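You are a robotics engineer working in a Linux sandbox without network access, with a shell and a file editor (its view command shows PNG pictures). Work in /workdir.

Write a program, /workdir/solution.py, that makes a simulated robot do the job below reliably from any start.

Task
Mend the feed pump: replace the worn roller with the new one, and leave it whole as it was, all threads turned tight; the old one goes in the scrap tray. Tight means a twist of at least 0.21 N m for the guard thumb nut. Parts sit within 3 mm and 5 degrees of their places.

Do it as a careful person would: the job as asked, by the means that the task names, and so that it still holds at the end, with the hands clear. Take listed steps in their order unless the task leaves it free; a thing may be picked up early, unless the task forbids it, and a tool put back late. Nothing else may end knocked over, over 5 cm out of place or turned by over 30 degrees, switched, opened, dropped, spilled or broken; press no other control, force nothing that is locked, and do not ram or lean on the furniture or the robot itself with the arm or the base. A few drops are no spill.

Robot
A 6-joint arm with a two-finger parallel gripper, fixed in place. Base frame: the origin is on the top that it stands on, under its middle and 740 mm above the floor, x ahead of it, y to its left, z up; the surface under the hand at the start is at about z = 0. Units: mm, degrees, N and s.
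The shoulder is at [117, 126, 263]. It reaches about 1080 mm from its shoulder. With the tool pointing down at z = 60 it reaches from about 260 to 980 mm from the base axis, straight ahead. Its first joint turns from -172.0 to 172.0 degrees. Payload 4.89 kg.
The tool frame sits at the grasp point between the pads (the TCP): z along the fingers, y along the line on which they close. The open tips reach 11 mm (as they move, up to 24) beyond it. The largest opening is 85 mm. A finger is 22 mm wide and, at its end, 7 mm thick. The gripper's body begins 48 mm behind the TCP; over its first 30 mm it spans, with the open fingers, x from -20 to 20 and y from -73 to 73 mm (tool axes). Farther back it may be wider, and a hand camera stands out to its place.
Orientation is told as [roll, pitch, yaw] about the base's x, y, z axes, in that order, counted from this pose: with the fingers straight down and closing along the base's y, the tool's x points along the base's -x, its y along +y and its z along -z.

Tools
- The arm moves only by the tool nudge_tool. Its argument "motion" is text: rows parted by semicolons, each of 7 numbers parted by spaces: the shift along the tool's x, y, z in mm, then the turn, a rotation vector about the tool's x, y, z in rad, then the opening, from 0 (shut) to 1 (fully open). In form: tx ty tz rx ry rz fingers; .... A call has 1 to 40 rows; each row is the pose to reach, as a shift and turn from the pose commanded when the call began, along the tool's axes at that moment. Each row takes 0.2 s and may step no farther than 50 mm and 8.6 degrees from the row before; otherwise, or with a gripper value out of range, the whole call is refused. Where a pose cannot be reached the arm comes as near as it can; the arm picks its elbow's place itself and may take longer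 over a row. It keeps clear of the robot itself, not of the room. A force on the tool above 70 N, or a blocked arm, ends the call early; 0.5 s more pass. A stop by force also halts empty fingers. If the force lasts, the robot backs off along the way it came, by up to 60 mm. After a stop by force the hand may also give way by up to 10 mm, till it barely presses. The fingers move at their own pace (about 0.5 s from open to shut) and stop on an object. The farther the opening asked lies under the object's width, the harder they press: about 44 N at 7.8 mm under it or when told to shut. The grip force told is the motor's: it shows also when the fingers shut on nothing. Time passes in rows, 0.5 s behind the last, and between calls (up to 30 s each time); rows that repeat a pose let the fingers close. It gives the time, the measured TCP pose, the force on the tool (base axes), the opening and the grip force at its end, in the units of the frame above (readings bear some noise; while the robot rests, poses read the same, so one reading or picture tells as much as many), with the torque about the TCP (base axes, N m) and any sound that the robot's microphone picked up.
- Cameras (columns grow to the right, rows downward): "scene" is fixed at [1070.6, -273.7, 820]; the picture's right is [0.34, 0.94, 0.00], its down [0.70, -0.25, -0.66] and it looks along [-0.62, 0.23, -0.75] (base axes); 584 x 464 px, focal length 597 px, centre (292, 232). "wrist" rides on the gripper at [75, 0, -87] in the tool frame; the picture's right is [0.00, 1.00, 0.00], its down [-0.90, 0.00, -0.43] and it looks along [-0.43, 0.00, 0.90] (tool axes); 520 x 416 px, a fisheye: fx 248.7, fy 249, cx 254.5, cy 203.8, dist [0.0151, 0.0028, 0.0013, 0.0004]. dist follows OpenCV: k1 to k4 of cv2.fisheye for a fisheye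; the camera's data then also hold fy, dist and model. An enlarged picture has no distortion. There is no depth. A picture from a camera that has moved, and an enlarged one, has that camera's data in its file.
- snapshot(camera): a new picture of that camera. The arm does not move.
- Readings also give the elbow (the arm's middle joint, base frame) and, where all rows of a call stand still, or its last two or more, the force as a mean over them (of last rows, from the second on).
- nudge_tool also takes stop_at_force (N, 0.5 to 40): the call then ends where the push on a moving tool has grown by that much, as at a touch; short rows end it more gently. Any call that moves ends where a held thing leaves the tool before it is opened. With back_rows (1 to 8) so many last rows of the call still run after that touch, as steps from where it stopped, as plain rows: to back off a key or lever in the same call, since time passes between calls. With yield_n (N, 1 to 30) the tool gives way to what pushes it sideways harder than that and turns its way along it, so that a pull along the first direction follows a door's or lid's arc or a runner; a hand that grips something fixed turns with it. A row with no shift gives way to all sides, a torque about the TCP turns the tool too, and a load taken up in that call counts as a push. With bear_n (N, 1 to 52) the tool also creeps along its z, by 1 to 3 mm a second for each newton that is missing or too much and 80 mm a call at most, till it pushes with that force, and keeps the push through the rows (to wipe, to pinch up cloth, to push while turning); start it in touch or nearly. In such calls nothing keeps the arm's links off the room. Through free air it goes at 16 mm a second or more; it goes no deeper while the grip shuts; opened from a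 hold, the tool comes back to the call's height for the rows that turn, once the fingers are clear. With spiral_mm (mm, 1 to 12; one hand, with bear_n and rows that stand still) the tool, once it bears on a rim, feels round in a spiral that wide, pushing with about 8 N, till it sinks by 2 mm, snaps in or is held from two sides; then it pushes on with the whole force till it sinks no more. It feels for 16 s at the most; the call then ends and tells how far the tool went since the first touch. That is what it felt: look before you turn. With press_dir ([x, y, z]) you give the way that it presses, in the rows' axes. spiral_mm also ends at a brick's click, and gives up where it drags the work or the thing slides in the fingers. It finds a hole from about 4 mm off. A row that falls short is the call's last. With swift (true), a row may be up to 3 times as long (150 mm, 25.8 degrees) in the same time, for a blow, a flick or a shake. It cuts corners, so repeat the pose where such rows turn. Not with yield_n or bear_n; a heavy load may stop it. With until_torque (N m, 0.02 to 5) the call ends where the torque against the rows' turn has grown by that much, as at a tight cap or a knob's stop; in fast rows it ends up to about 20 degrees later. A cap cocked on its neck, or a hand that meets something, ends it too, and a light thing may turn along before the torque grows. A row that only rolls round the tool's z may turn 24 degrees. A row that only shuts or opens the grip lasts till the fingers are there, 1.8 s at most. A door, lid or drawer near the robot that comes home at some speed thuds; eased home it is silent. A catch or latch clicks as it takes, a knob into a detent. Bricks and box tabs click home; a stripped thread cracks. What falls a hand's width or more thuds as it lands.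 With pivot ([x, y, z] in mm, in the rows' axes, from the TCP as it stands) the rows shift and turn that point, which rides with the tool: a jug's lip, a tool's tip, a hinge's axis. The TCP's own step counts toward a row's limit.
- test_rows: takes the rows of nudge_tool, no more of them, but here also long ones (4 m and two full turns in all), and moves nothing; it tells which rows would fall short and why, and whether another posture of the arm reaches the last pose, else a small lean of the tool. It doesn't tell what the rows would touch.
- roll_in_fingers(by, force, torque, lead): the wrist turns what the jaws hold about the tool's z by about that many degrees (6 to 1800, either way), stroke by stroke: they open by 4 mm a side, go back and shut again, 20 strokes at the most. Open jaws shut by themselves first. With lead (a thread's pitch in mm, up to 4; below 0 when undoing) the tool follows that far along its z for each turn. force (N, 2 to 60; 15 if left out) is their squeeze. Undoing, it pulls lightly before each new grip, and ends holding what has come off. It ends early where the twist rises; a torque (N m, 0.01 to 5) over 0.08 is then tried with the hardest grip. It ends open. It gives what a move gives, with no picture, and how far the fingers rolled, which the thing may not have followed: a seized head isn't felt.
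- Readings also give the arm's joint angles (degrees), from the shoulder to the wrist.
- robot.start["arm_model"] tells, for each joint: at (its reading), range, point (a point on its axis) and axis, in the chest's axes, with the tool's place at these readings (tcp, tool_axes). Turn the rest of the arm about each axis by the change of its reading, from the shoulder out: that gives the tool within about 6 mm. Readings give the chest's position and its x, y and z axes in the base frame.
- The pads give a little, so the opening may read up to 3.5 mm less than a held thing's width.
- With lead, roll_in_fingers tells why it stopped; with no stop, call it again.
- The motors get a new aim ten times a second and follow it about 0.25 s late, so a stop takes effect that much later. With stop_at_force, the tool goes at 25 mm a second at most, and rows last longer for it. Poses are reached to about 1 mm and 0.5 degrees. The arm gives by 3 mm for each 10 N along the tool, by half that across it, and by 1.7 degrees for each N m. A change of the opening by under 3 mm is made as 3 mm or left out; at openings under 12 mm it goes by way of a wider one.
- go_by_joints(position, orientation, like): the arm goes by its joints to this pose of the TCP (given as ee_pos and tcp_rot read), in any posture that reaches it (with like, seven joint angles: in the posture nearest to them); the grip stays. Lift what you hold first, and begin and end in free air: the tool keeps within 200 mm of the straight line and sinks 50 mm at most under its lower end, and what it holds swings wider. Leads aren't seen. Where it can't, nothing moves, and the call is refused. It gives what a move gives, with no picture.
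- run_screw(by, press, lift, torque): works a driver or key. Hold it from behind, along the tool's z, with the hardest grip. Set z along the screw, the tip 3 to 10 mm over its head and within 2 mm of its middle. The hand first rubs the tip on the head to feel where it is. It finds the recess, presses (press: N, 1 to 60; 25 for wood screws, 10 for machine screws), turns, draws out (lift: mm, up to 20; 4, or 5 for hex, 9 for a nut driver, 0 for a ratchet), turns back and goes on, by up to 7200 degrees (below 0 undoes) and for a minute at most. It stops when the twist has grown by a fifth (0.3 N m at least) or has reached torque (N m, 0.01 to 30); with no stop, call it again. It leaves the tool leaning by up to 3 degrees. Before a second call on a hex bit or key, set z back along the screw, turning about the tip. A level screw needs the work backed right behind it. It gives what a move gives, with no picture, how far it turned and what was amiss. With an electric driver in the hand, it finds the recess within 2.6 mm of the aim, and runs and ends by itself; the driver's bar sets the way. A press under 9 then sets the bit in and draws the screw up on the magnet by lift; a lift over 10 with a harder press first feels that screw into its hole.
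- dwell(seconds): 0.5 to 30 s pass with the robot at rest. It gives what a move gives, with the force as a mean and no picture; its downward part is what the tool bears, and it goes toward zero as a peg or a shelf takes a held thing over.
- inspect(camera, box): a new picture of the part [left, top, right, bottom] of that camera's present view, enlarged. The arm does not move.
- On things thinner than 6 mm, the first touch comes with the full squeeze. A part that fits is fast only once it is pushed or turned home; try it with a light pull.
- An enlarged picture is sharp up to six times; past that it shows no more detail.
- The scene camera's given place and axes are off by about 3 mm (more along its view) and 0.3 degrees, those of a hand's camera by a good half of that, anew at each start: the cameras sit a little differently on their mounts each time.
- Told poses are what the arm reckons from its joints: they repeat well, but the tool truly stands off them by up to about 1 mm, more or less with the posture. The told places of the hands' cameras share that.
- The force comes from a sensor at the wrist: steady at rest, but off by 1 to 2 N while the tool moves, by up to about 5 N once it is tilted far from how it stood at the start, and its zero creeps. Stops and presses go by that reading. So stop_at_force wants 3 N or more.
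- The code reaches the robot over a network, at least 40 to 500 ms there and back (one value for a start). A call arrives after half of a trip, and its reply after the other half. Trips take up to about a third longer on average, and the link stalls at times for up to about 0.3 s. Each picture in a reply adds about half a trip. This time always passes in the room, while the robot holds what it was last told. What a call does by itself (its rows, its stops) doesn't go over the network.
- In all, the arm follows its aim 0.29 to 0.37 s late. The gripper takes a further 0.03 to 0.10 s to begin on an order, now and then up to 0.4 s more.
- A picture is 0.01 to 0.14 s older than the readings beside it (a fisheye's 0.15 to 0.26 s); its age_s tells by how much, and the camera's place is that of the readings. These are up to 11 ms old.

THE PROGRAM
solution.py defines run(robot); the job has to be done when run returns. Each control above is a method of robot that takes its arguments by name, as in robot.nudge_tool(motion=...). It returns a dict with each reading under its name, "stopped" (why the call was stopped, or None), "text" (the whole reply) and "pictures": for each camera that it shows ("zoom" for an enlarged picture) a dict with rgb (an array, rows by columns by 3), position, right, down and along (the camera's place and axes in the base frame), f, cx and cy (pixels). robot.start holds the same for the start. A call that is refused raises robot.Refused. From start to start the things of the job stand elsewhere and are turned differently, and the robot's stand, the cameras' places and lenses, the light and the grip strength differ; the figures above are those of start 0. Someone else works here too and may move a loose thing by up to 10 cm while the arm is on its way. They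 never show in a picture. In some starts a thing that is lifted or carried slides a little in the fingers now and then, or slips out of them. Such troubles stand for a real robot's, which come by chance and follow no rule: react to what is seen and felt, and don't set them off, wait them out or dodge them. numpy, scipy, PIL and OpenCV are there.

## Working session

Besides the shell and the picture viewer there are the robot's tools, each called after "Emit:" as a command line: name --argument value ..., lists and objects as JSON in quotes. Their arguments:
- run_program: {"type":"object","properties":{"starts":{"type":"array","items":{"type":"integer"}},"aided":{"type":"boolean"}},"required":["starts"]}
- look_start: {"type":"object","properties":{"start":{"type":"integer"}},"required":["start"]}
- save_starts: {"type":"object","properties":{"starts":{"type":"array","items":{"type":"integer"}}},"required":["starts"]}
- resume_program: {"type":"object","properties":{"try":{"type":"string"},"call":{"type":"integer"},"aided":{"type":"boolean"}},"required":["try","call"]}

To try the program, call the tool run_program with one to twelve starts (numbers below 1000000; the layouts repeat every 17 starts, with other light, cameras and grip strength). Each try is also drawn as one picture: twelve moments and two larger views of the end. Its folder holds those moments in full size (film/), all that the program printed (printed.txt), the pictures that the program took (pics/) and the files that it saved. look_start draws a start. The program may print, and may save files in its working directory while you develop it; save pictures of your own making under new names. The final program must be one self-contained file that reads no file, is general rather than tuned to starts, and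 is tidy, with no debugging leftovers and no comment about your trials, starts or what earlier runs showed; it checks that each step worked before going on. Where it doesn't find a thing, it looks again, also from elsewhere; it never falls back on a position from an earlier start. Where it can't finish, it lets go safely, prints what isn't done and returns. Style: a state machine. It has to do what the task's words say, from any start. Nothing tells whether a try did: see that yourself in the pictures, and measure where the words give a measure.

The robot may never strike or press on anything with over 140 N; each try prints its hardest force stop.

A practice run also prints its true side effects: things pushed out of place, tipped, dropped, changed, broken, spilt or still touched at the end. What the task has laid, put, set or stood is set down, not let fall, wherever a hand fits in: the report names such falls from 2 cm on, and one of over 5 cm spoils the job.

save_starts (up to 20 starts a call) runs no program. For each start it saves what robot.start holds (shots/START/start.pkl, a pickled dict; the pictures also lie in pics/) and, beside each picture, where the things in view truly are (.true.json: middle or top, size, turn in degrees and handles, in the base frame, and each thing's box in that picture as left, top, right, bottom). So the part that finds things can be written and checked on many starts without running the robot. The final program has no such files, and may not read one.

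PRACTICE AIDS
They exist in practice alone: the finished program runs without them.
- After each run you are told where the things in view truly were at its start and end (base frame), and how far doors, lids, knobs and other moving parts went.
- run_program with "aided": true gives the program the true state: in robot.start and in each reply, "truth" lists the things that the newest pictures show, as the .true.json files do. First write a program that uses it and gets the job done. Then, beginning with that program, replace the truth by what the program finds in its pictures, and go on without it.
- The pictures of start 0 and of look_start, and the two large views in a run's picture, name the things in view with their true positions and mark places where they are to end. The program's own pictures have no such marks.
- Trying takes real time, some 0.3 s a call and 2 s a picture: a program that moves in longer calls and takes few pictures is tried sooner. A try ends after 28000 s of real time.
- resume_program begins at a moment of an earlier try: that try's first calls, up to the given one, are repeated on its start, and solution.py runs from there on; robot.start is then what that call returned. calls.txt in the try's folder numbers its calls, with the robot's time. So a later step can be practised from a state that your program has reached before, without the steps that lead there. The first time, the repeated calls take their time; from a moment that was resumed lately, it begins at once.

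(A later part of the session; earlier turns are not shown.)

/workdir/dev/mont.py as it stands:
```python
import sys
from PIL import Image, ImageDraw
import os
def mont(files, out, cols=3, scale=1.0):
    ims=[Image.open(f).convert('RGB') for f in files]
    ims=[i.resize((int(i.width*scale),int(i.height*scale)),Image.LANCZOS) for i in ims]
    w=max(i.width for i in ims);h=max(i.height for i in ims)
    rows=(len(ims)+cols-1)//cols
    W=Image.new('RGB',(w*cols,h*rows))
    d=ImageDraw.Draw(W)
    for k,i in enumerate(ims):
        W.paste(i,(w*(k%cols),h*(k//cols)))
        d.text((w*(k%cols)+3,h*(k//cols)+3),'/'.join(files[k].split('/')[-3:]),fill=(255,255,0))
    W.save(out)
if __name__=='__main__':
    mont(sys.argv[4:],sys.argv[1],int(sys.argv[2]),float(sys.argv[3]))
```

```bash
cd /workdir; head -c 26000 runs/009_start1/printed.txt | cut -c1-190
```

```text
STATE survey None c0 cpu 0
    c1 t3 n8  p[479.5, -252.0, 379.9] r[0.0, -0.3, -30.9] F[-0.2, -0.5, 0.5] Tz -0.01 w85.0 j6 -16 
      truth crap tray[652, -436, 15]/-21/0 or spider[500, -272, 97]/-7/0 p leaflet[653, -34, 133]/-43/0 rn roller[516, -290, 73]/-7/0 roller[387, -437, 13]/141/0 roller[480, -286, 73]/-7/0 r
      fit#1 body pic3 match 0.18 seen 1.00 p [ 469.9 -297.1    0. ] yaw 83.1 tilt 0.0 moved [0.3 0.9 0. ] 
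      fit#2 body pic3 match 0.79 seen 1.00 p [ 497.7 -275.5    0. ] yaw 173.0 tilt 0.0 moved [0.8 1.1 0. ] 
      fit#3 body pic3 match 0.20 seen 1.00 p [ 470.  -297.1    0. ] yaw -96.9 tilt 0.0 moved [0.4 0.9 0. ] 
      fit#4 body pic3 match 0.92 seen 1.00 p [ 497.7 -275.5    0. ] yaw -7.0 tilt 0.0 moved [0.8 1.1 0. ] 
      fit#5 tray pic4 match 0.40 seen 1.00 p [ 645.3 -414.6    0. ] yaw 69.2 tilt 0.0 moved [0.2 1.4 0. ] 
      fit#6 tray pic4 match 0.51 seen 1.00 p [ 653.6 -435.     0. ] yaw 159.3 tilt 0.0 moved [ 1. -1.  0.] 
      fit#7 roller pic5 match 0.91 seen 1.00 p [ 386.5 -435.3    0. ] yaw -0.0 tilt 0.0 moved [ 0.3 -0.3  0. ] 
    c6 t10 n6  p[316.5, -388.2, 379.7] r[0.1, -0.2, -30.9] F[0.1, -0.1, 0.3] Tz 0.00 w85.0 j6 -42 
      fit#8 tray pic8 match 0.80 seen 0.73 p [ 646.3 -415.     0. ] yaw 69.2 tilt 0.0 moved [0.  0.6 0. ] 
      fit#9 tray pic8 match 0.71 seen 1.00 p [ 654.9 -434.6    0. ] yaw 159.3 tilt 0.0 moved [ 1.2 -1.   0. ] 
    c9 t14 n8  p[629.2, -410.9, 380.1] r[0.0, -0.1, -30.9] F[-0.2, 0.3, 0.3] Tz -0.01 w85.0 j6 -16 
STATE calibrate None c10 cpu 4
    c11 t18 n6  p[497.5, -276.0, 249.9] r[0.0, -0.1, -27.3] F[0.2, 0.0, 0.5] Tz 0.00 w85.0 j6 -20 
    c13 t21 n8  p[497.5, -275.8, 200.5] r[0.1, -0.2, -117.4] F[0.0, -0.3, 0.6] Tz 0.00 w85.0 j6 70 
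    c15 t24 n7  p[497.5, -275.9, 200.4] r[0.2, 0.1, 152.8] F[0.0, 0.2, 1.0] Tz 0.01 w85.0 j6 160 
      fit#10 body pic12 match 0.91 seen 0.99 p [ 497.9 -277.6    0. ] yaw -7.0 tilt 0.0 moved [ 1.6 -2.1  0. ] mount [-0.72  1.01  1.21] [-0.12 -0.11 -0.04]
STATE unscrew thumb nut 1 c16 cpu 5
    c17 t26 n3  p[432.7, -269.8, 202.9] r[0.0, 0.1, 145.1] F[0.9, -0.1, 0.3] Tz -0.02 w44.4 j6 162 
      fit#11 body pic18 match 0.92 seen 1.00 p [ 498.  -277.5    0. ] yaw -7.0 tilt 0.0 moved [0.1 0.1 0. ] 
    c19 t29 n2  p[431.9, -269.5, 166.2] r[0.0, 0.1, 145.1] F[0.3, 0.1, 0.6] Tz 0.01 w44.4 j6 162 
      fit#12 nut pic20 match 0.70 seen 1.00 p [ 432.6 -269.5  120. ] yaw -7.0 tilt 0.0 moved [ 0.1 -0.   0. ] 
    c21 t31 n2  p[432.0, -269.4, 166.3] r[0.0, 0.1, 145.1] F[0.2, -0.1, 0.8] Tz 0.00 w44.4 j6 162 
    c22 t32 n2  p[433.1, -270.1, 166.4] r[0.0, 0.1, 145.1] F[0.1, -0.3, 0.7] Tz -0.01 w44.4 j6 162 
    c23 t34 n2  p[432.8, -269.2, 166.4] r[0.0, 0.1, 145.1] F[0.0, -0.4, 0.6] Tz -0.01 w44.4 j6 162 
    c24 t35 n4 {'stop_at_force': 6} p[432.9, -269.1, 148.5] r[0.0, 0.1, 145.1] F[-0.2, -0.2, 0.9] Tz 0.01 w44.4 j6 162 
    c25 t37 n1  p[433.0, -269.0, 148.6] r[0.0, 0.1, 145.4] F[-0.3, -0.6, 0.7] Tz 0.17 w28.3 j6 162 
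      fit#13 nut pic26 match 0.82 seen 0.72 p [ 432.6 -269.4  120. ] yaw -7.0 tilt 0.0 moved [-0.1  0.1  0. ] 
    c27 t42 n17  p[433.4, -268.9, 149.8] r[-0.2, -0.2, 109.2] F[3.8, -1.5, -4.8] Tz -0.03 w28.0 j6 -162 
    c28 t51 n36  p[433.5, -269.5, 150.0] r[-0.3, 0.0, 109.6] F[4.9, -0.3, -5.0] Tz -0.03 w27.6 j6 -162 
    c29 t60 n36  p[433.6, -269.7, 151.7] r[-0.2, -0.2, 109.5] F[5.1, -1.0, -4.8] Tz -0.05 w27.6 j6 -162 
    c30 t70 n36  p[433.2, -268.5, 152.4] r[0.0, -0.2, 109.1] F[2.9, 1.5, -3.8] Tz -0.05 w27.6 j6 -162 
    c31 t79 n36  p[433.1, -269.2, 153.5] r[-0.3, -0.1, 109.5] F[5.0, -1.3, -4.5] Tz -0.04 w27.6 j6 -162 
    c32 t88 n36  p[433.4, -269.4, 154.5] r[-0.1, -0.2, 109.1] F[4.2, -0.5, -4.7] Tz -0.03 w27.6 j6 -162 
    c33 t97 n36  p[432.7, -269.4, 158.0] r[-0.2, 0.2, 109.1] F[-0.4, -0.2, 0.5] Tz -0.01 w27.6 j6 -162 
    c34 t98 n3 {'stop_at_force': 9} p[432.4, -269.9, 172.0] r[-0.2, 0.2, 109.0] F[0.1, 0.0, 0.0] Tz 0.00 w27.6 j6 -162 
STATE park thumb nut 1 c34 cpu 6
    c35 t102 n11  p[462.4, -402.3, 98.1] r[-0.2, 0.2, 75.0] F[0.3, -0.1, 1.2] Tz 0.01 w27.6 j6 -134 
      truth or spider[499, -272, 97]/-7/0 roller[479, -285, 73]/-7/0 roller[501, -256, 73]/-7/0 thumb nut[462, -402, 78]/8/0 thumb nut[564, -285, 128]/-7/0
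      fit#14 nut pic37 match 0.59 seen 0.71 p [ 460.9 -402.2   69.5] yaw -77.4 tilt 0.2 moved [ 0.1 -0.   0. ] 
    c38 t105 n3  p[462.3, -402.3, 38.7] r[-0.1, 0.2, 75.0] F[0.2, 0.2, 0.7] Tz 0.00 w27.6 j6 -134 
    c39 t108 n7 {'stop_at_force': 4} p[462.4, -402.4, 28.1] r[-0.1, 0.1, 75.0] F[0.2, -0.6, 1.4] Tz 0.00 w27.6 j6 -134 stopped in row 7: FORCE; LINE
    c40 t109 n1  p[462.4, -402.4, 28.0] r[-0.1, 0.2, 75.0] F[0.2, -0.2, 0.8] Tz 0.01 w41.6 j6 -134 
    c41 t110 n2  p[462.2, -402.3, 57.8] r[-0.1, 0.2, 75.0] F[0.3, 0.4, 0.7] Tz -0.02 w41.6 j6 -134 
STATE unscrew thumb nut 2 c41 cpu 6
    c42 t116 n21  p[563.9, -285.2, 202.7] r[0.0, 0.1, 155.1] F[-0.2, 0.0, 1.1] Tz 0.00 w44.8 j6 162 
      truth thumb nut[462, -402, 8]/8/0
      fit#15 body pic43 match 0.89 seen 0.81 p [ 497.4 -277.7    0. ] yaw -7.0 tilt 0.0 moved [ 0.1 -0.2  0. ] 
    c44 t118 n2  p[562.9, -285.7, 165.8] r[-0.1, 0.1, 155.1] F[0.0, 0.6, 1.3] Tz 0.01 w44.8 j6 162 
      fit#16 nut pic45 match 0.79 seen 1.00 p [ 563.4 -285.7  120. ] yaw -7.0 tilt 0.0 moved [-0.1  0.   0. ] 
    c46 t120 n2  p[562.9, -285.7, 165.9] r[-0.1, 0.1, 155.1] F[0.1, 0.4, 1.2] Tz 0.02 w44.8 j6 162 
    c47 t122 n2  p[563.9, -285.5, 165.9] r[-0.1, 0.1, 155.1] F[-0.2, 0.2, 1.2] Tz 0.01 w44.8 j6 162 
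    c48 t123 n2  p[563.3, -286.3, 165.7] r[-0.1, 0.1, 155.1] F[-0.1, 0.3, 0.9] Tz 0.00 w44.8 j6 162 
    c49 t125 n4 {'stop_at_force': 6} p[563.8, -286.5, 148.0] r[0.0, 0.1, 155.1] F[-0.1, 0.1, 0.9] Tz 0.00 w44.8 j6 162 
    c50 t126 n1  p[563.8, -285.8, 148.0] r[-0.1, 0.2, 154.9] F[0.9, 2.2, 1.1] Tz -0.13 w28.3 j6 162 
      fit#17 nut pic51 match 0.83 seen 0.72 p [ 563.3 -285.6  120. ] yaw -7.0 tilt 0.0 moved [-0.1 -0.   0. ] 
    c52 t131 n17  p[564.1, -285.2, 149.0] r[-0.2, -0.2, 119.4] F[3.1, 1.5, -4.0] Tz -0.03 w28.0 j6 -162 
    c53 t140 n36  p[564.0, -285.5, 149.9] r[-0.3, -0.2, 119.1] F[2.8, 1.7, -3.7] Tz -0.04 w27.6 j6 -162 
    c54 t150 n36  p[564.4, -286.3, 150.9] r[-0.2, -0.1, 119.2] F[5.2, -1.2, -4.1] Tz -0.04 w27.6 j6 -162 
    c55 t159 n36  p[564.3, -285.7, 152.0] r[-0.1, -0.1, 119.2] F[4.9, -0.4, -4.2] Tz -0.02 w27.6 j6 -162 
    c56 t168 n36  p[564.3, -285.7, 153.4] r[-0.1, -0.1, 119.2] F[4.7, -0.4, -4.2] Tz -0.02 w27.6 j6 -162 
    c57 t177 n36  p[564.2, -285.9, 154.5] r[-0.1, -0.1, 119.1] F[4.1, -1.2, -3.7] Tz -0.04 w27.6 j6 -162 
    c58 t186 n36  p[563.6, -285.8, 157.4] r[-0.3, -0.2, 119.3] F[2.3, 1.2, -0.2] Tz 0.01 w27.6 j6 -162 
    c59 t188 n3 {'stop_at_force': 9} p[563.6, -285.8, 171.6] r[-0.2, -0.2, 119.0] F[-0.4, 0.0, 0.5] Tz -0.01 w27.6 j6 -162 
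STATE park thumb nut 2 c59 cpu 7
    c60 t192 n12  p[461.6, -462.1, 97.7] r[0.0, -0.1, 75.3] F[-0.3, 0.1, 1.1] Tz 0.04 w27.6 j6 -137 
      truth roller[480, -285, 73]/-7/0 roller[502, -256, 73]/-7/0 thumb nut[462, -462, 78]/8/0
      fit#18 nut pic62 match 0.55 seen 0.70 p [ 460.6 -461.9   69.7] yaw -86.6 tilt 0.3 moved [0.  0.1 0. ] 
    c63 t195 n3  p[462.0, -462.2, 38.3] r[0.0, -0.1, 75.3] F[0.2, 0.3, 0.7] Tz 0.02 w27.6 j6 -137 
    c64 t197 n7 {'stop_at_force': 4} p[461.9, -462.5, 27.8] r[0.0, 0.0, 75.3] F[0.1, 0.3, 1.4] Tz 0.01 w27.6 j6 -137 stopped in row 7: FORCE; LINE
    c65 t199 n1  p[461.8, -462.5, 27.7] r[0.0, -0.1, 75.3] F[-0.1, 0.2, 1.0] Tz 0.02 w41.6 j6 -137 
    c66 t200 n2  p[461.7, -462.1, 57.8] r[0.0, 0.0, 75.3] F[-0.1, 0.1, 0.6] Tz 0.00 w41.6 j6 -137 
STATE lift_off guard c66 cpu 8
    c67 t204 n13  p[497.7, -278.0, 203.2] r[0.1, -0.2, -7.1] F[-0.1, -0.2, 0.7] Tz -0.01 w27.6 j6 -40 
      truth thumb nut[462, -462, 8]/8/0
      fit#19 body pic68 match 0.95 seen 0.87 p [ 497.8 -277.6    0. ] yaw -7.0 tilt 0.0 moved [-0.2  0.1  0. ] 
    c69 t206 n2  p[497.4, -277.8, 166.4] r[0.2, -0.2, -7.1] F[0.0, 0.0, 0.6] Tz 0.03 w27.6 j6 -40 
      fit#20 handle pic70 match 0.99 seen 0.76 p [ 497.6 -277.6  112. ] yaw -7.1 tilt 0.0 moved [0.1 0.  0. ] 
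    c71 t208 n2  p[497.5, -277.7, 166.8] r[0.2, -0.2, -7.1] F[-0.2, 0.2, 0.8] Tz 0.03 w27.6 j6 -40 
    c72 t210 n4 {'stop_at_force': 6} p[497.5, -277.8, 147.9] r[0.2, -0.2, -7.1] F[-0.2, 0.1, 1.0] Tz 0.03 w27.6 j6 -40 
    c73 t212 n1  p[497.4, -277.8, 147.9] r[0.2, -0.2, -7.1] F[-0.4, 0.2, 1.6] Tz 0.03 w14.0 j6 -40 
      fit#21 handle pic74 match 1.00 seen 0.49 p [ 497.6 -277.7  112. ] yaw -7.1 tilt 0.0 moved [-0.  0.  0.] 
    c75 t214 n6 {'stop_at_force': 15} p[497.4, -277.9, 176.5] r[0.2, -0.2, -7.1] F[-0.4, 0.0, -0.5] Tz -0.03 w14.0 j6 -40 
STATE park guard c75 cpu 9
    c76 t218 n10  p[462.2, -125.9, 105.3] r[0.0, 0.0, -0.1] F[0.0, 0.2, -0.3] Tz 0.03 w14.0 j6 -36 
      truth tor guard[463, -126, 82]/0/0
      fit#22 handle pic78 match 1.00 seen 0.49 p [ 462.2 -125.9   69.4] yaw -0.0 tilt 0.3 moved [-0.  -0.1  0. ] 
    c79 t221 n3  p[462.4, -126.2, 47.0] r[0.0, 0.0, -0.1] F[-0.1, -0.1, -0.1] Tz 0.02 w14.0 j6 -36 
    c80 t224 n7 {'stop_at_force': 4} p[462.4, -125.9, 35.9] r[0.1, -0.2, -0.1] F[-0.4, -0.5, 1.4] Tz 0.02 w14.0 j6 -36 stopped in row 7: FORCE; LINE
    c81 t225 n1  p[461.7, -126.3, 35.9] r[0.1, -0.1, -0.1] F[-0.3, 0.1, 0.9] Tz 0.01 w25.9 j6 -36 
    c82 t226 n2  p[461.7, -126.3, 66.2] r[0.1, -0.2, -0.1] F[-0.2, 0.0, 0.4] Tz 0.00 w25.9 j6 -36 
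STATE lift_off spider c82 cpu 10
    c83 t230 n11  p[497.8, -277.7, 175.5] r[-0.1, 0.0, 23.0] F[-0.3, -0.3, 1.1] Tz 0.02 w31.8 j6 -70 
      truth tor guard[464, -126, 13]/0/0
      fit#23 body pic84 match 0.89 seen 0.83 p [ 498.1 -277.7    0. ] yaw -7.1 tilt 0.0 moved [ 0.2 -0.1  0. ] 
    c85 t232 n2  p[498.0, -278.0, 138.1] r[-0.1, 0.0, 23.0] F[0.1, 0.1, 1.4] Tz 0.01 w31.8 j6 -70 
      fit#24 spider pic86 match 0.53 seen 0.77 p [ 497.8 -277.6   86. ] yaw -7.1 tilt 0.0 moved [0.1 0.1 0. ] 
    c87 t234 n2  p[498.0, -277.9, 138.1] r[-0.1, 0.0, 23.0] F[-0.2, 0.1, 1.2] Tz 0.02 w31.8 j6 -70 
    c88 t236 n4 {'stop_at_force': 6} p[498.2, -278.2, 120.7] r[-0.1, 0.0, 23.0] F[-0.5, -0.4, 1.3] Tz 0.01 w31.8 j6 -70 
    c89 t238 n1  p[498.2, -278.2, 120.5] r[-0.1, -0.1, 23.0] F[-0.6, -0.2, 2.0] Tz 0.02 w17.8 j6 -70 
      truth roller[502, -257, 73]/-7/0
      fit#25 spider pic90 match 0.50 seen 0.44 p [ 497.7 -277.8   86. ] yaw -6.4 tilt 0.0 moved [0.  0.1 0. ] 
    c91 t240 n3 {'stop_at_force': 15} p[498.1, -278.2, 132.4] r[-0.2, -0.1, 23.0] F[-0.5, 0.1, 0.2] Tz -0.01 w17.8 j6 -70 
STATE park spider c91 cpu 11
    c92 t244 n11  p[341.4, -318.7, 104.3] r[-0.2, 0.0, 15.1] F[-0.3, -0.1, 0.7] Tz 0.01 w17.8 j6 -82 
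      truth or spider[344, -313, 81]/-15/0
      fit#26 spider pic94 match 0.48 seen 0.43 p [ 341.2 -318.4   69.8] yaw -14.2 tilt 0.1 moved [ 0.2 -0.   0. ] 
    c95 t247 n3  p[341.4, -318.0, 44.6] r[-0.2, 0.0, 15.1] F[-0.3, -0.1, 0.5] Tz 0.01 w17.8 j6 -82 
    c96 t249 n7 {'stop_at_force': 4} p[341.7, -318.2, 34.3] r[-0.2, 0.0, 15.1] F[-0.4, -0.5, 1.3] Tz 0.00 w17.8 j6 -82 stopped in row 7: FORCE; LINE
    c97 t251 n1  p[341.7, -318.2, 34.3] r[-0.2, 0.0, 15.1] F[-0.6, -0.3, 1.1] Tz 0.00 w30.4 j6 -82 
    c98 t252 n2  p[341.6, -318.6, 64.6] r[-0.2, 0.0, 15.1] F[0.0, -0.3, 0.1] Tz -0.01 w30.4 j6 -82 
STATE tell_worn worn roller c98 cpu 12
    c99 t255 n11  p[497.5, -277.9, 170.2] r[0.0, -0.1, 22.8] F[-0.4, -0.4, 1.0] Tz 0.00 w60.5 j6 -70 
      truth or spider[344, -313, 11]/-15/0
      fit#27 body pic100 match 0.90 seen 0.98 p [ 498.1 -277.7    0. ] yaw -7.1 tilt 0.0 moved [-0.   0.1  0. ] 
STATE lift_off worn roller c100 cpu 12
    c101 t259 n10  p[515.0, -290.4, 153.5] r[0.0, -0.1, -36.9] F[-0.5, -0.3, 0.7] Tz -0.01 w34.3 j6 -10 
      fit#28 body pic102 match 0.95 seen 0.80 p [ 497.9 -277.6    0. ] yaw -7.1 tilt 0.0 moved [-0.2  0.1  0. ] 
    c103 t262 n2  p[514.9, -290.5, 116.3] r[0.0, -0.1, -36.9] F[-0.2, 0.0, 1.0] Tz 0.02 w34.3 j6 -10 
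      fit#29 worn pic104 match 0.80 seen 1.00 p [ 514.2 -290.3   60. ] yaw -37.1 tilt 0.0 moved [-0.1 -0.1  0. ] 
    c105 t264 n2  p[513.8, -291.0, 116.4] r[0.0, -0.2, -36.9] F[0.3, 0.4, 0.9] Tz 0.00 w34.3 j6 -10 
    c106 t265 n2  p[514.7, -290.6, 116.4] r[0.0, -0.1, -36.9] F[0.1, 0.1, 0.6] Tz 0.00 w34.3 j6 -10 
    c107 t267 n2  p[513.9, -289.9, 116.4] r[0.0, -0.1, -36.9] F[-0.5, 0.2, 0.6] Tz 0.00 w34.3 j6 -10 
    c108 t268 n4 {'stop_at_force': 6} p[514.1, -289.9, 99.0] r[0.0, -0.1, -36.9] F[-0.4, 0.0, 1.0] Tz 0.02 w34.3 j6 -10 
    c109 t270 n1  p[514.4, -289.8, 99.0] r[0.1, -0.2, -37.4] F[1.6, 0.6, 1.0] Tz 0.02 w18.9 j6 -10 
      truth rn roller[515, -290, 73]/-12/0
      fit#30 worn pic110 match 0.66 seen 0.65 p [ 513.8 -290.6   60. ] yaw -37.1 tilt 0.0 moved [-0.2 -0.2  0. ] 
    c111 t273 n8 {'stop_at_force': 15} p[514.2, -289.8, 136.2] r[0.0, -0.2, -37.4] F[-0.6, 0.0, 0.5] Tz -0.02 w18.9 j6 -10 
STATE scrap worn roller c111 cpu 13
    c112 t276 n10  p[645.9, -415.5, 150.2] r[0.0, 0.0, -35.8] F[-0.7, -0.2, 0.5] Tz 0.00 w18.9 j6 -10 
      truth rn roller[647, -416, 124]/-11/0
      fit#31 tray pic113 match 0.43 seen 0.82 p [ 643.6 -416.8    0. ] yaw 69.2 tilt 0.0 moved [0.3 1.2 0. ] 
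looking for the scrap tray
    c114 t280 n8  p[629.0, -368.6, 380.2] r[0.1, -0.3, -32.5] F[-0.6, -0.3, 0.3] Tz -0.02 w18.9 j6 -12 
      truth rn roller[630, -369, 354]/-7/0
      fit#32 tray pic116 match 0.42 seen 1.00 p [ 655.3 -420.9    0. ] yaw 69.3 tilt 0.0 moved [0.7 0.9 0. ] 
      fit#33 tray pic116 match 0.47 seen 1.00 p [ 653.  -436.1    0. ] yaw 159.3 tilt 0.0 moved [-0.1  0.7  0. ] 
    c117 t284 n6  p[461.4, -498.9, 380.7] r[0.0, -0.3, -32.6] F[-0.2, 0.5, 0.8] Tz 0.00 w18.9 j6 -31 
      truth rn roller[463, -499, 355]/-7/0
      fit#34 tray pic119 match 0.40 seen 1.00 p [ 639.6 -448.1    0. ] yaw 69.4 tilt 0.0 moved [ 0.7 -0.9  0. ] 
      fit#35 tray pic119 match 0.53 seen 1.00 p [ 651.3 -436.4    0. ] yaw 159.4 tilt 0.0 moved [-1.1  0.2  0. ] 
    c120 t287 n6  p[657.0, -457.3, 380.1] r[0.0, -0.2, -32.6] F[-0.7, 0.2, 0.6] Tz -0.02 w18.9 j6 -15 
      truth rn roller[658, -458, 354]/-8/0
      fit#36 tray pic122 match 0.46 seen 1.00 p [ 660.8 -423.7    0. ] yaw 69.3 tilt 0.0 moved [0.1 0.7 0. ] 
      fit#37 tray pic122 match 1.00 seen 1.00 p [ 651.7 -436.5    0. ] yaw 159.3 tilt 0.0 moved [-0.1 -0.1  0. ] 
STATE scrap worn roller c122 cpu 15
    c123 t292 n7  p[651.8, -436.7, 150.2] r[-0.1, -0.2, -35.5] F[-0.8, -0.1, 0.9] Tz 0.01 w18.9 j6 -11 
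      truth rn roller[653, -437, 124]/-11/0
      fit#38 tray pic124 match 0.83 seen 0.81 p [ 651.3 -436.2    0. ] yaw 159.3 tilt 0.0 moved [ 0.6 -0.7  0. ] 
    c125 t294 n3  p[651.3, -436.6, 90.5] r[-0.1, -0.2, -35.5] F[-0.4, 0.0, 0.6] Tz 0.00 w18.9 j6 -11 
      truth rn roller[653, -437, 65]/-11/0
      fit#39 worn pic126 match 0.61 seen 0.66 p [ 650.9 -438.    51.5] yaw -35.2 tilt 0.2 moved [-0.1 -0.2  0. ] 
    c127 t296 n2  p[651.2, -435.9, 52.8] r[-0.1, -0.2, -35.5] F[-0.3, -0.3, 1.1] Tz 0.00 w18.9 j6 -11 
    c128 t298 n7 {'stop_at_force': 4} p[651.6, -436.9, 42.8] r[-0.1, -0.2, -35.5] F[-0.4, -0.1, 1.8] Tz 0.02 w18.9 j6 -11 stopped in row 7: FORCE; LINE
    c129 t300 n1  p[651.5, -436.8, 42.7] r[-0.1, -0.2, -35.5] F[-0.4, 0.1, 0.8] Tz 0.01 w31.5 j6 -11 
    c130 t301 n2  p[651.2, -436.4, 72.6] r[-0.1, -0.2, -35.5] F[-0.4, -0.4, -0.1] Tz -0.01 w31.5 j6 -11 
STATE fetch new roller c130 cpu 15
    c131 t305 n15  p[386.2, -435.8, 93.5] r[-0.2, 0.0, -30.2] F[-0.3, -0.4, 0.7] Tz 0.00 w34.3 j6 -37 
      truth rn roller[653, -437, 17]/-11/0
      fit#40 roller pic132 match 0.82 seen 1.00 p [ 385.9 -438.     0. ] yaw -0.0 tilt 0.0 moved [0.4 0.3 0. ] 
    c133 t308 n2  p[385.5, -438.0, 55.9] r[-0.2, 0.0, -30.2] F[-0.4, 0.0, 1.0] Tz 0.01 w34.3 j6 -37 
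      fit#41 roller pic134 match 0.77 seen 1.00 p [ 385.8 -437.9    0. ] yaw -0.0 tilt 0.0 moved [-0.1  0.1  0. ] 
    c135 t310 n2  p[385.6, -438.0, 55.9] r[-0.2, -0.1, -30.2] F[-0.3, -0.1, 0.9] Tz 0.01 w34.3 j6 -37 
    c136 t311 n4 {'stop_at_force': 6} p[385.8, -438.4, 38.6] r[-0.2, -0.1, -30.2] F[-0.8, -0.2, 0.7] Tz 0.00 w34.3 j6 -37 
    c137 t313 n1  p[385.8, -438.3, 38.6] r[-0.2, -0.1, -30.2] F[-0.4, 0.6, 1.1] Tz -0.02 w19.6 j6 -37 
      truth roller[387, -438, 13]/140/0
      fit#42 roller pic138 match 0.61 seen 0.66 p [ 385.  -438.9    0. ] yaw 0.0 tilt 0.0 moved [ 0. -0.  0.] 
STATE slip_on new roller c138 cpu 15
    c139 t318 n13  p[515.6, -289.7, 146.0] r[-0.2, -0.2, -37.1] F[-0.5, 0.0, 0.5] Tz 0.01 w19.6 j6 -10 
      truth roller[516, -290, 121]/133/0
      fit#43 body pic140 match 0.94 seen 0.75 p [ 497.6 -277.8    0. ] yaw -7.1 tilt 0.0 moved [-0.2 -0.2  0. ] 
      fit#44 roller pic141 match 0.56 seen 0.70 p [ 514.6 -290.9  107.4] yaw -6.9 tilt 0.1 moved [ 0.  -0.1  0. ] 
    c142 t320 n2  p[515.4, -289.7, 135.1] r[-0.2, -0.2, -37.1] F[-0.4, 0.1, 0.7] Tz 0.03 w19.6 j6 -10 
    c143 t324 n14 {'stop_at_force': 5} p[515.3, -289.9, 98.8] r[-0.2, -0.3, -37.1] F[-0.3, -0.3, 1.4] Tz 0.02 w19.6 j6 -10 stopped in row 14: FORCE; LINE
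   left 0.2 offset (0, 0)
    c144 t326 n1  p[515.3, -289.9, 98.7] r[-0.2, -0.2, -37.1] F[-0.2, -0.1, 0.7] Tz 0.02 w32.5 j6 -10 
    c145 t327 n2  p[515.4, -289.7, 128.8] r[-0.2, -0.3, -37.1] F[-0.3, 0.0, 0.0] Tz -0.02 w32.5 j6 -10 
STATE fetch spider c145 cpu 16
    c146 t331 n14  p[341.3, -318.1, 89.3] r[0.0, -0.1, 15.5] F[-0.3, 0.2, 1.4] Tz 0.00 w32.5 j6 -82 
      truth roller[516, -290, 73]/133/0
      fit#45 spider pic147 match 0.55 seen 1.00 p [ 341.5 -318.     0. ] yaw -14.3 tilt 0.0 moved [ 0.2 -0.1  0. ] 
looking for the spider
    c148 t336 n13  p[332.1, -268.7, 379.6] r[-0.1, -0.3, -42.8] F[-0.7, 0.2, 0.5] Tz 0.00 w85.0 j6 -22 
      fit#46 spider pic150 match 0.61 seen 1.00 p [ 342.3 -318.     0. ] yaw 105.1 tilt 0.0 moved [-0.2  0.7  0. ] 
STATE fetch spider c150 cpu 17
    c151 t341 n12  p[342.0, -318.6, 89.3] r[-0.1, 0.0, 14.9] F[-0.2, -0.2, 0.9] Tz 0.02 w32.5 j6 -82 
      fit#47 spider pic152 match 0.54 seen 1.00 p [ 341.4 -318.     0. ] yaw 105.0 tilt 0.0 moved [0.2 0.  0. ] 
looking for the spider
    c153 t345 n13  p[332.9, -268.6, 379.8] r[0.0, 0.0, -43.0] F[-0.4, 0.2, 0.3] Tz 0.00 w85.0 j6 -22 
      fit#48 spider pic155 match 0.59 seen 1.00 p [ 342.  -318.1    0. ] yaw 105.1 tilt 0.0 moved [-0.6  0.5  0. ] 
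    c156 t349 n6  p[144.9, -367.9, 380.1] r[0.0, 0.0, -43.0] F[-0.4, 0.4, 0.2] Tz 0.00 w85.0 j6 -55 
      fit#49 spider pic158 match 0.81 seen 1.00 p [ 342.2 -318.5    0. ] yaw 105.0 tilt 0.0 moved [0.2 0.  0. ] 
STATE fetch spider c158 cpu 18
    c159 t354 n12  p[342.2, -318.8, 89.2] r[-0.1, -0.1, 15.2] F[-0.5, 0.2, 0.6] Tz 0.02 w31.5 j6 -82 
      fit#50 spider pic160 match 0.45 seen 1.00 p [ 341.4 -318.2    0. ] yaw 105.1 tilt 0.0 moved [0.2 0.3 0. ] 
looking for the spider
    c161 t358 n13  p[333.3, -269.4, 379.3] r[-0.1, -0.1, -42.9] F[-0.7, 0.2, 0.4] Tz 0.02 w85.0 j6 -22 
      fit#51 spider pic163 match 0.60 seen 1.00 p [ 342.1 -318.2    0. ] yaw 105.1 tilt 0.0 moved [-0.4  0.4  0. ] 
    c164 t361 n6  p[145.5, -368.0, 379.7] r[0.0, -0.2, -42.9] F[-0.3, 0.0, 0.3] Tz 0.01 w85.0 j6 -55 
      fit#52 spider pic166 match 0.78 seen 1.00 p [ 342.1 -318.6    0. ] yaw 105.0 tilt 0.0 moved [-0.1  0.   0. ] 
STATE fetch spider c166 cpu 19
    c167 t366 n12  p[341.9, -318.5, 89.2] r[0.0, -0.1, 15.1] F[-0.4, -0.3, 0.6] Tz 0.03 w31.5 j6 -82 
      fit#53 spider pic168 match 0.50 seen 1.00 p [ 341.7 -317.9    0. ] yaw 104.9 tilt 0.0 moved [-0.4 -0.3  0. ] 
looking for the spider
    c169 t371 n13  p[333.1, -269.6, 379.6] r[0.0, -0.1, -43.0] F[-0.6, -0.3, 0.2] Tz -0.03 w85.0 j6 -22 
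      fit#54 spider pic171 match 0.61 seen 1.00 p [ 342.1 -318.     0. ] yaw 105.1 tilt 0.0 moved [-0.5  0.5  0. ] 
STATE fetch spider c171 cpu 19
    c172 t376 n12  p[341.7, -318.4, 89.6] r[-0.2, 0.1, 15.0] F[-0.6, 0.2, 0.9] Tz 0.04 w32.5 j6 -82 
      fit#55 spider pic173 match 0.48 seen 1.00 p [ 341.3 -318.     0. ] yaw 105.8 tilt 0.0 moved [ 0.2 -0.   0. ] 
looking for the spider
    c174 t380 n13  p[332.9, -269.5, 379.5] r[-0.1, 0.0, -43.0] F[-0.3, 0.1, 0.2] Tz -0.01 w85.0 j6 -22 
      fit#56 spider pic176 match 0.61 seen 1.00 p [ 342.4 -317.9    0. ] yaw 105.1 tilt 0.0 moved [-0.7  0.3  0. ] 
STATE fetch spider c176 cpu 20
    c177 t385 n12  p[342.0, -318.1, 89.3] r[-0.2, -0.1, 15.2] F[-0.5, -0.2, 0.7] Tz 0.03 w31.5 j6 -82 
      fit#57 spider pic178 match 0.49 seen 1.00 p [ 341.5 -318.     0. ] yaw 105.8 tilt 0.0 moved [ 0.1 -0.1  0. ] 
looking for the spider
    c179 t389 n13  p[333.0, -269.3, 379.8] r[0.1, -0.1, -42.8] F[-0.5, -0.4, 0.4] Tz -0.01 w85.0 j6 -22 
      fit#58 spider pic181 match 0.60 seen 1.00 p [ 342.2 -318.2    0. ] yaw 105.1 tilt 0.0 moved [-0.1  0.5  0. ] 
    c182 t393 n6  p[146.2, -367.4, 379.9] r[0.1, -0.1, -42.7] F[-0.2, 0.1, 0.2] Tz -0.01 w85.0 j6 -55 
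      fit#59 spider pic184 match 0.81 seen 1.00 p [ 342.3 -318.7    0. ] yaw 105.1 tilt 0.0 moved [-0.5  0.3  0. ] 
STATE fetch spider c184 cpu 21
    c185 t398 n12  p[342.0, -319.0, 89.7] r[0.0, -0.2, 15.1] F[-0.6, 0.1, 0.6] Tz 0.01 w31.8 j6 -82 
      fit#60 spider pic186 match 0.57 seen 1.00 p [ 341.5 -317.8    0. ] yaw 104.8 tilt 0.0 moved [ 0.2 -0.1  0. ] 
looking for the spider
    c187 t402 n13  p[333.3, -269.5, 379.7] r[0.3, 0.0, -43.1] F[-0.2, -0.6, 0.1] Tz -0.01 w85.0 j6 -22 
      fit#61 spider pic189 match 0.60 seen 1.00 p [ 342.3 -318.1    0. ] yaw 105.1 tilt 0.0 moved [-0.5  0.5  0. ] 
STATE fetch spider c189 cpu 22
    c190 t407 n12  p[341.9, -318.3, 89.7] r[-0.2, -0.1, 15.0] F[-0.1, -0.1, 0.8] Tz 0.02 w31.5 j6 -82 
      fit#62 spider pic191 match 0.47 seen 1.00 p [ 341.4 -318.2    0. ] yaw 105.0 tilt 0.0 moved [ 0.1 -0.1  0. ] 
looking for the spider
    c192 t412 n13  p[332.8, -269.1, 380.0] r[0.0, 0.0, -42.8] F[-0.5, -0.2, 0.4] Tz 0.01 w84.7 j6 -22 
      fit#63 spider pic194 match 0.60 seen 1.00 p [ 342.2 -318.     0. ] yaw 105.0 tilt 0.0 moved [-0.4  0.6  0. ] 
STATE fetch spider c194 cpu 22
    c195 t417 n12  p[342.3, -318.4, 89.4] r[0.0, 0.1, 15.0] F[-0.8, -0.2, 0.8] Tz 0.03 w31.8 j6 -82 
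      fit#64 spider pic196 match 0.48 seen 1.00 p [ 341.4 -318.     0. ] yaw 105.1 tilt 0.0 moved [ 0.2 -0.   0. ] 
looking for the spider
    c197 t421 n13  p[332.5, -269.3, 379.6] r[-0.1, -0.2, -43.0] F[-0.2, -0.5, 0.0] Tz 0.00 w85.0 j6 -22 
      fit#65 spider pic199 match 0.60 seen 1.00 p [ 342.3 -318.     0. ] yaw 105.0 tilt 0.0 moved [-0.1  0.8  0. ] 
    c200 t425 n6  p[145.0, -367.6, 379.9] r[-0.1, -0.2, -43.0] F[0.0, -0.2, 0.4] Tz 0.01 w85.0 j6 -55 
      fit#66 spider pic202 match 0.81 seen 1.00 p [ 342.2 -318.7    0. ] yaw 105.0 tilt 0.0 moved [ 0.6 -0.2  0. ] 
STATE fetch spider c202 cpu 23
    c203 t430 n12  p[342.2, -319.0, 89.0] r[-0.2, 0.0, 14.8] F[-0.2, -0.1, 0.9] Tz 0.01 w31.5 j6 -82 
      fit#67 spider pic204 match 0.57 seen 1.00 p [ 341.5 -318.1    0. ] yaw 105.7 tilt 0.0 moved [0.3 0.6 0. ] 
looking for the spider
    c205 t434 n13  p[333.3, -269.7, 379.8] r[-0.1, 0.0, -42.9] F[-0.3, -0.2, -0.1] Tz -0.01 w85.0 j6 -22 
      fit#68 spider pic207 match 0.61 seen 1.00 p [ 342.2 -318.2    0. ] yaw 105.1 tilt 0.0 moved [-0.1  0.3  0. ] 
STATE fetch spider c207 cpu 24
    c208 t439 n12  p[342.0, -318.6, 89.3] r[-0.2, 0.2, 15.0] F[-0.8, -0.3, 0.8] Tz 0.03 w31.8 j6 -82 
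      fit#69 spider pic209 match 0.55 seen 1.00 p [ 341.8 -318.1    0. ] yaw 105.6 tilt 0.0 moved [-0.5  0.1  0. ] 
looking for the spider
    c210 t443 n13  p[333.1, -269.4, 379.7] r[0.0, -0.1, -43.0] F[-0.6, -0.2, 0.6] Tz 0.01 w85.0 j6 -22 
      fit#70 spider pic212 match 0.62 seen 1.00 p [ 342.1 -318.1    0. ] yaw 105.1 tilt 0.0 moved [-0.5  0.5  0. ] 
STATE fetch spider c212 cpu 25
    c213 t448 n12  p[341.9, -318.5, 89.4] r[0.1, 0.1, 15.1] F[-0.5, 0.1, 0.8] Tz 0.01 w32.5 j6 -82 
      fit#71 spider pic214 match 0.49 seen 1.00 p [ 341.1 -318.     0. ] yaw 105.1 tilt 0.0 moved [0. 0. 0.] 
looking for the spider
    c215 t453 n13  p[332.2, -269.2, 379.2] r[-0.1, 0.0, -42.7] F[-0.3, -0.4, 0.1] Tz 0.01 w85.0 j6 -22 
      fit#72 spider pic217 match 0.63 seen 1.00 p [ 342.5 -318.1    0. ] yaw 105.1 tilt 0.0 moved [-0.5  0.   0. ] 
STATE fetch spider c217 cpu 25
    c218 t458 n12  p[342.5, -318.3, 89.8] r[-0.1, 0.2, 15.0] F[-0.6, 0.3, 0.6] Tz 0.01 w31.8 j6 -82 
      fit#73 spider pic219 match 0.50 seen 1.00 p [ 341.4 -317.9    0. ] yaw 105.7 tilt 0.0 moved [-0.   0.1  0. ] 
looking for the spider
    c220 t462 n13  p[333.4, -269.0, 379.9] r[-0.1, -0.2, -42.9] F[-0.3, -0.3, 0.1] Tz 0.00 w85.0 j6 -22 
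      fit#74 spider pic222 match 0.64 seen 1.00 p [ 342.2 -317.9    0. ] yaw 105.1 tilt 0.0 moved [-0.2  0.5  0. ] 
STATE fetch spider c222 cpu 26
    c223 t467 n12  p[342.0, -318.2, 89.4] r[-0.1, 0.1, 15.2] F[-0.6, 0.6, 0.5] Tz 0.02 w31.8 j6 -82 
      fit#75 spider pic224 match 0.47 seen 1.00 p [ 341.4 -317.9    0. ] yaw 105.0 tilt 0.0 moved [0.2 0.  0. ] 
looking for the spider
    c225 t471 n13  p[332.9, -268.6, 379.6] r[-0.1, 0.0, -42.8] F[-0.1, -0.4, 0.6] Tz 0.00 w85.0 j6 -22 
      fit#76 spider pic227 match 0.63 seen 1.00 p [ 342.1 -318.3    0. ] yaw 105.0 tilt 0.0 moved [-0.5  0.9  0. ] 
STATE fetch spider c227 cpu 27
    c228 t476 n12  p[342.4, -318.9, 89.4] r[0.0, 0.2, 14.9] F[-0.7, 0.2, 0.5] Tz 0.02 w32.5 j6 -82 
      fit#77 spider pic229 match 0.57 seen 1.00 p [ 341.5 -318.     0. ] yaw 105.7 tilt 0.0 moved [0.4 0.3 0. ] 
looking for the spider
    c230 t480 n13  p[333.1, -269.2, 379.6] r[-0.1, 0.1, -42.8] F[-0.6, -0.2, 0.5] Tz 0.01 w85.0 j6 -22 
      fit#78 spider pic232 match 0.62 seen 1.00 p [ 342.7 -318.1    0. ] yaw 105.1 tilt 0.0 moved [-0.   0.9  0. ] 
STATE fetch spider c232 cpu 27
    c233 t486 n12  p[342.8, -318.6, 89.6] r[-0.1, 0.0, 15.2] F[-0.2, 0.4, 0.4] Tz 0.02 w31.5 j6 -82 
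      fit#79 spider pic234 match 0.45 seen 1.00 p [ 341.3 -318.1    0. ] yaw 105.4 tilt 0.0 moved [-0.3  0.   0. ] 
looking for the spider
    c235 t490 n13  p[333.9, -269.0, 379.8] r[-0.1, -0.2, -42.9] F[-0.2, -0.1, 0.1] Tz 0.02 w85.0 j6 -22 
      fit#80 spider pic237 match 0.59 seen 1.00 p [ 342.1 -318.3    0. ] yaw 105.1 tilt 0.0 moved [-0.2  0.3  0. ] 
    c238 t493 n6  p[146.5, 
```

View /workdir/runs/009_start0/film.png

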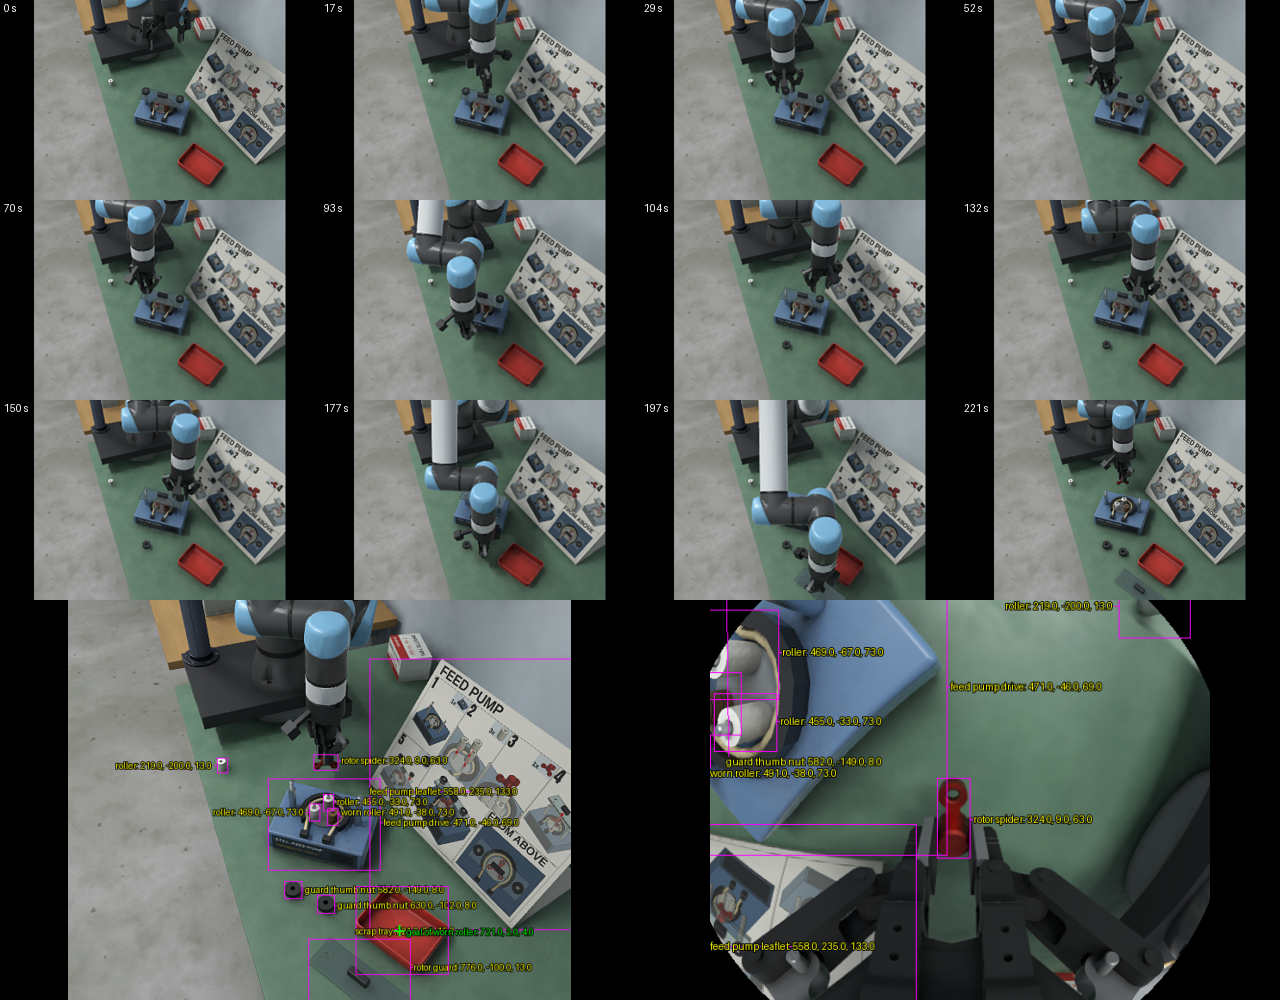

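```bash
cd /workdir; python dev/mont.py /tmp/m.png 3 0.9 runs/009_start1/fit_{024,025,045,046,006,037}.jpg
```

```text
(no output)
```

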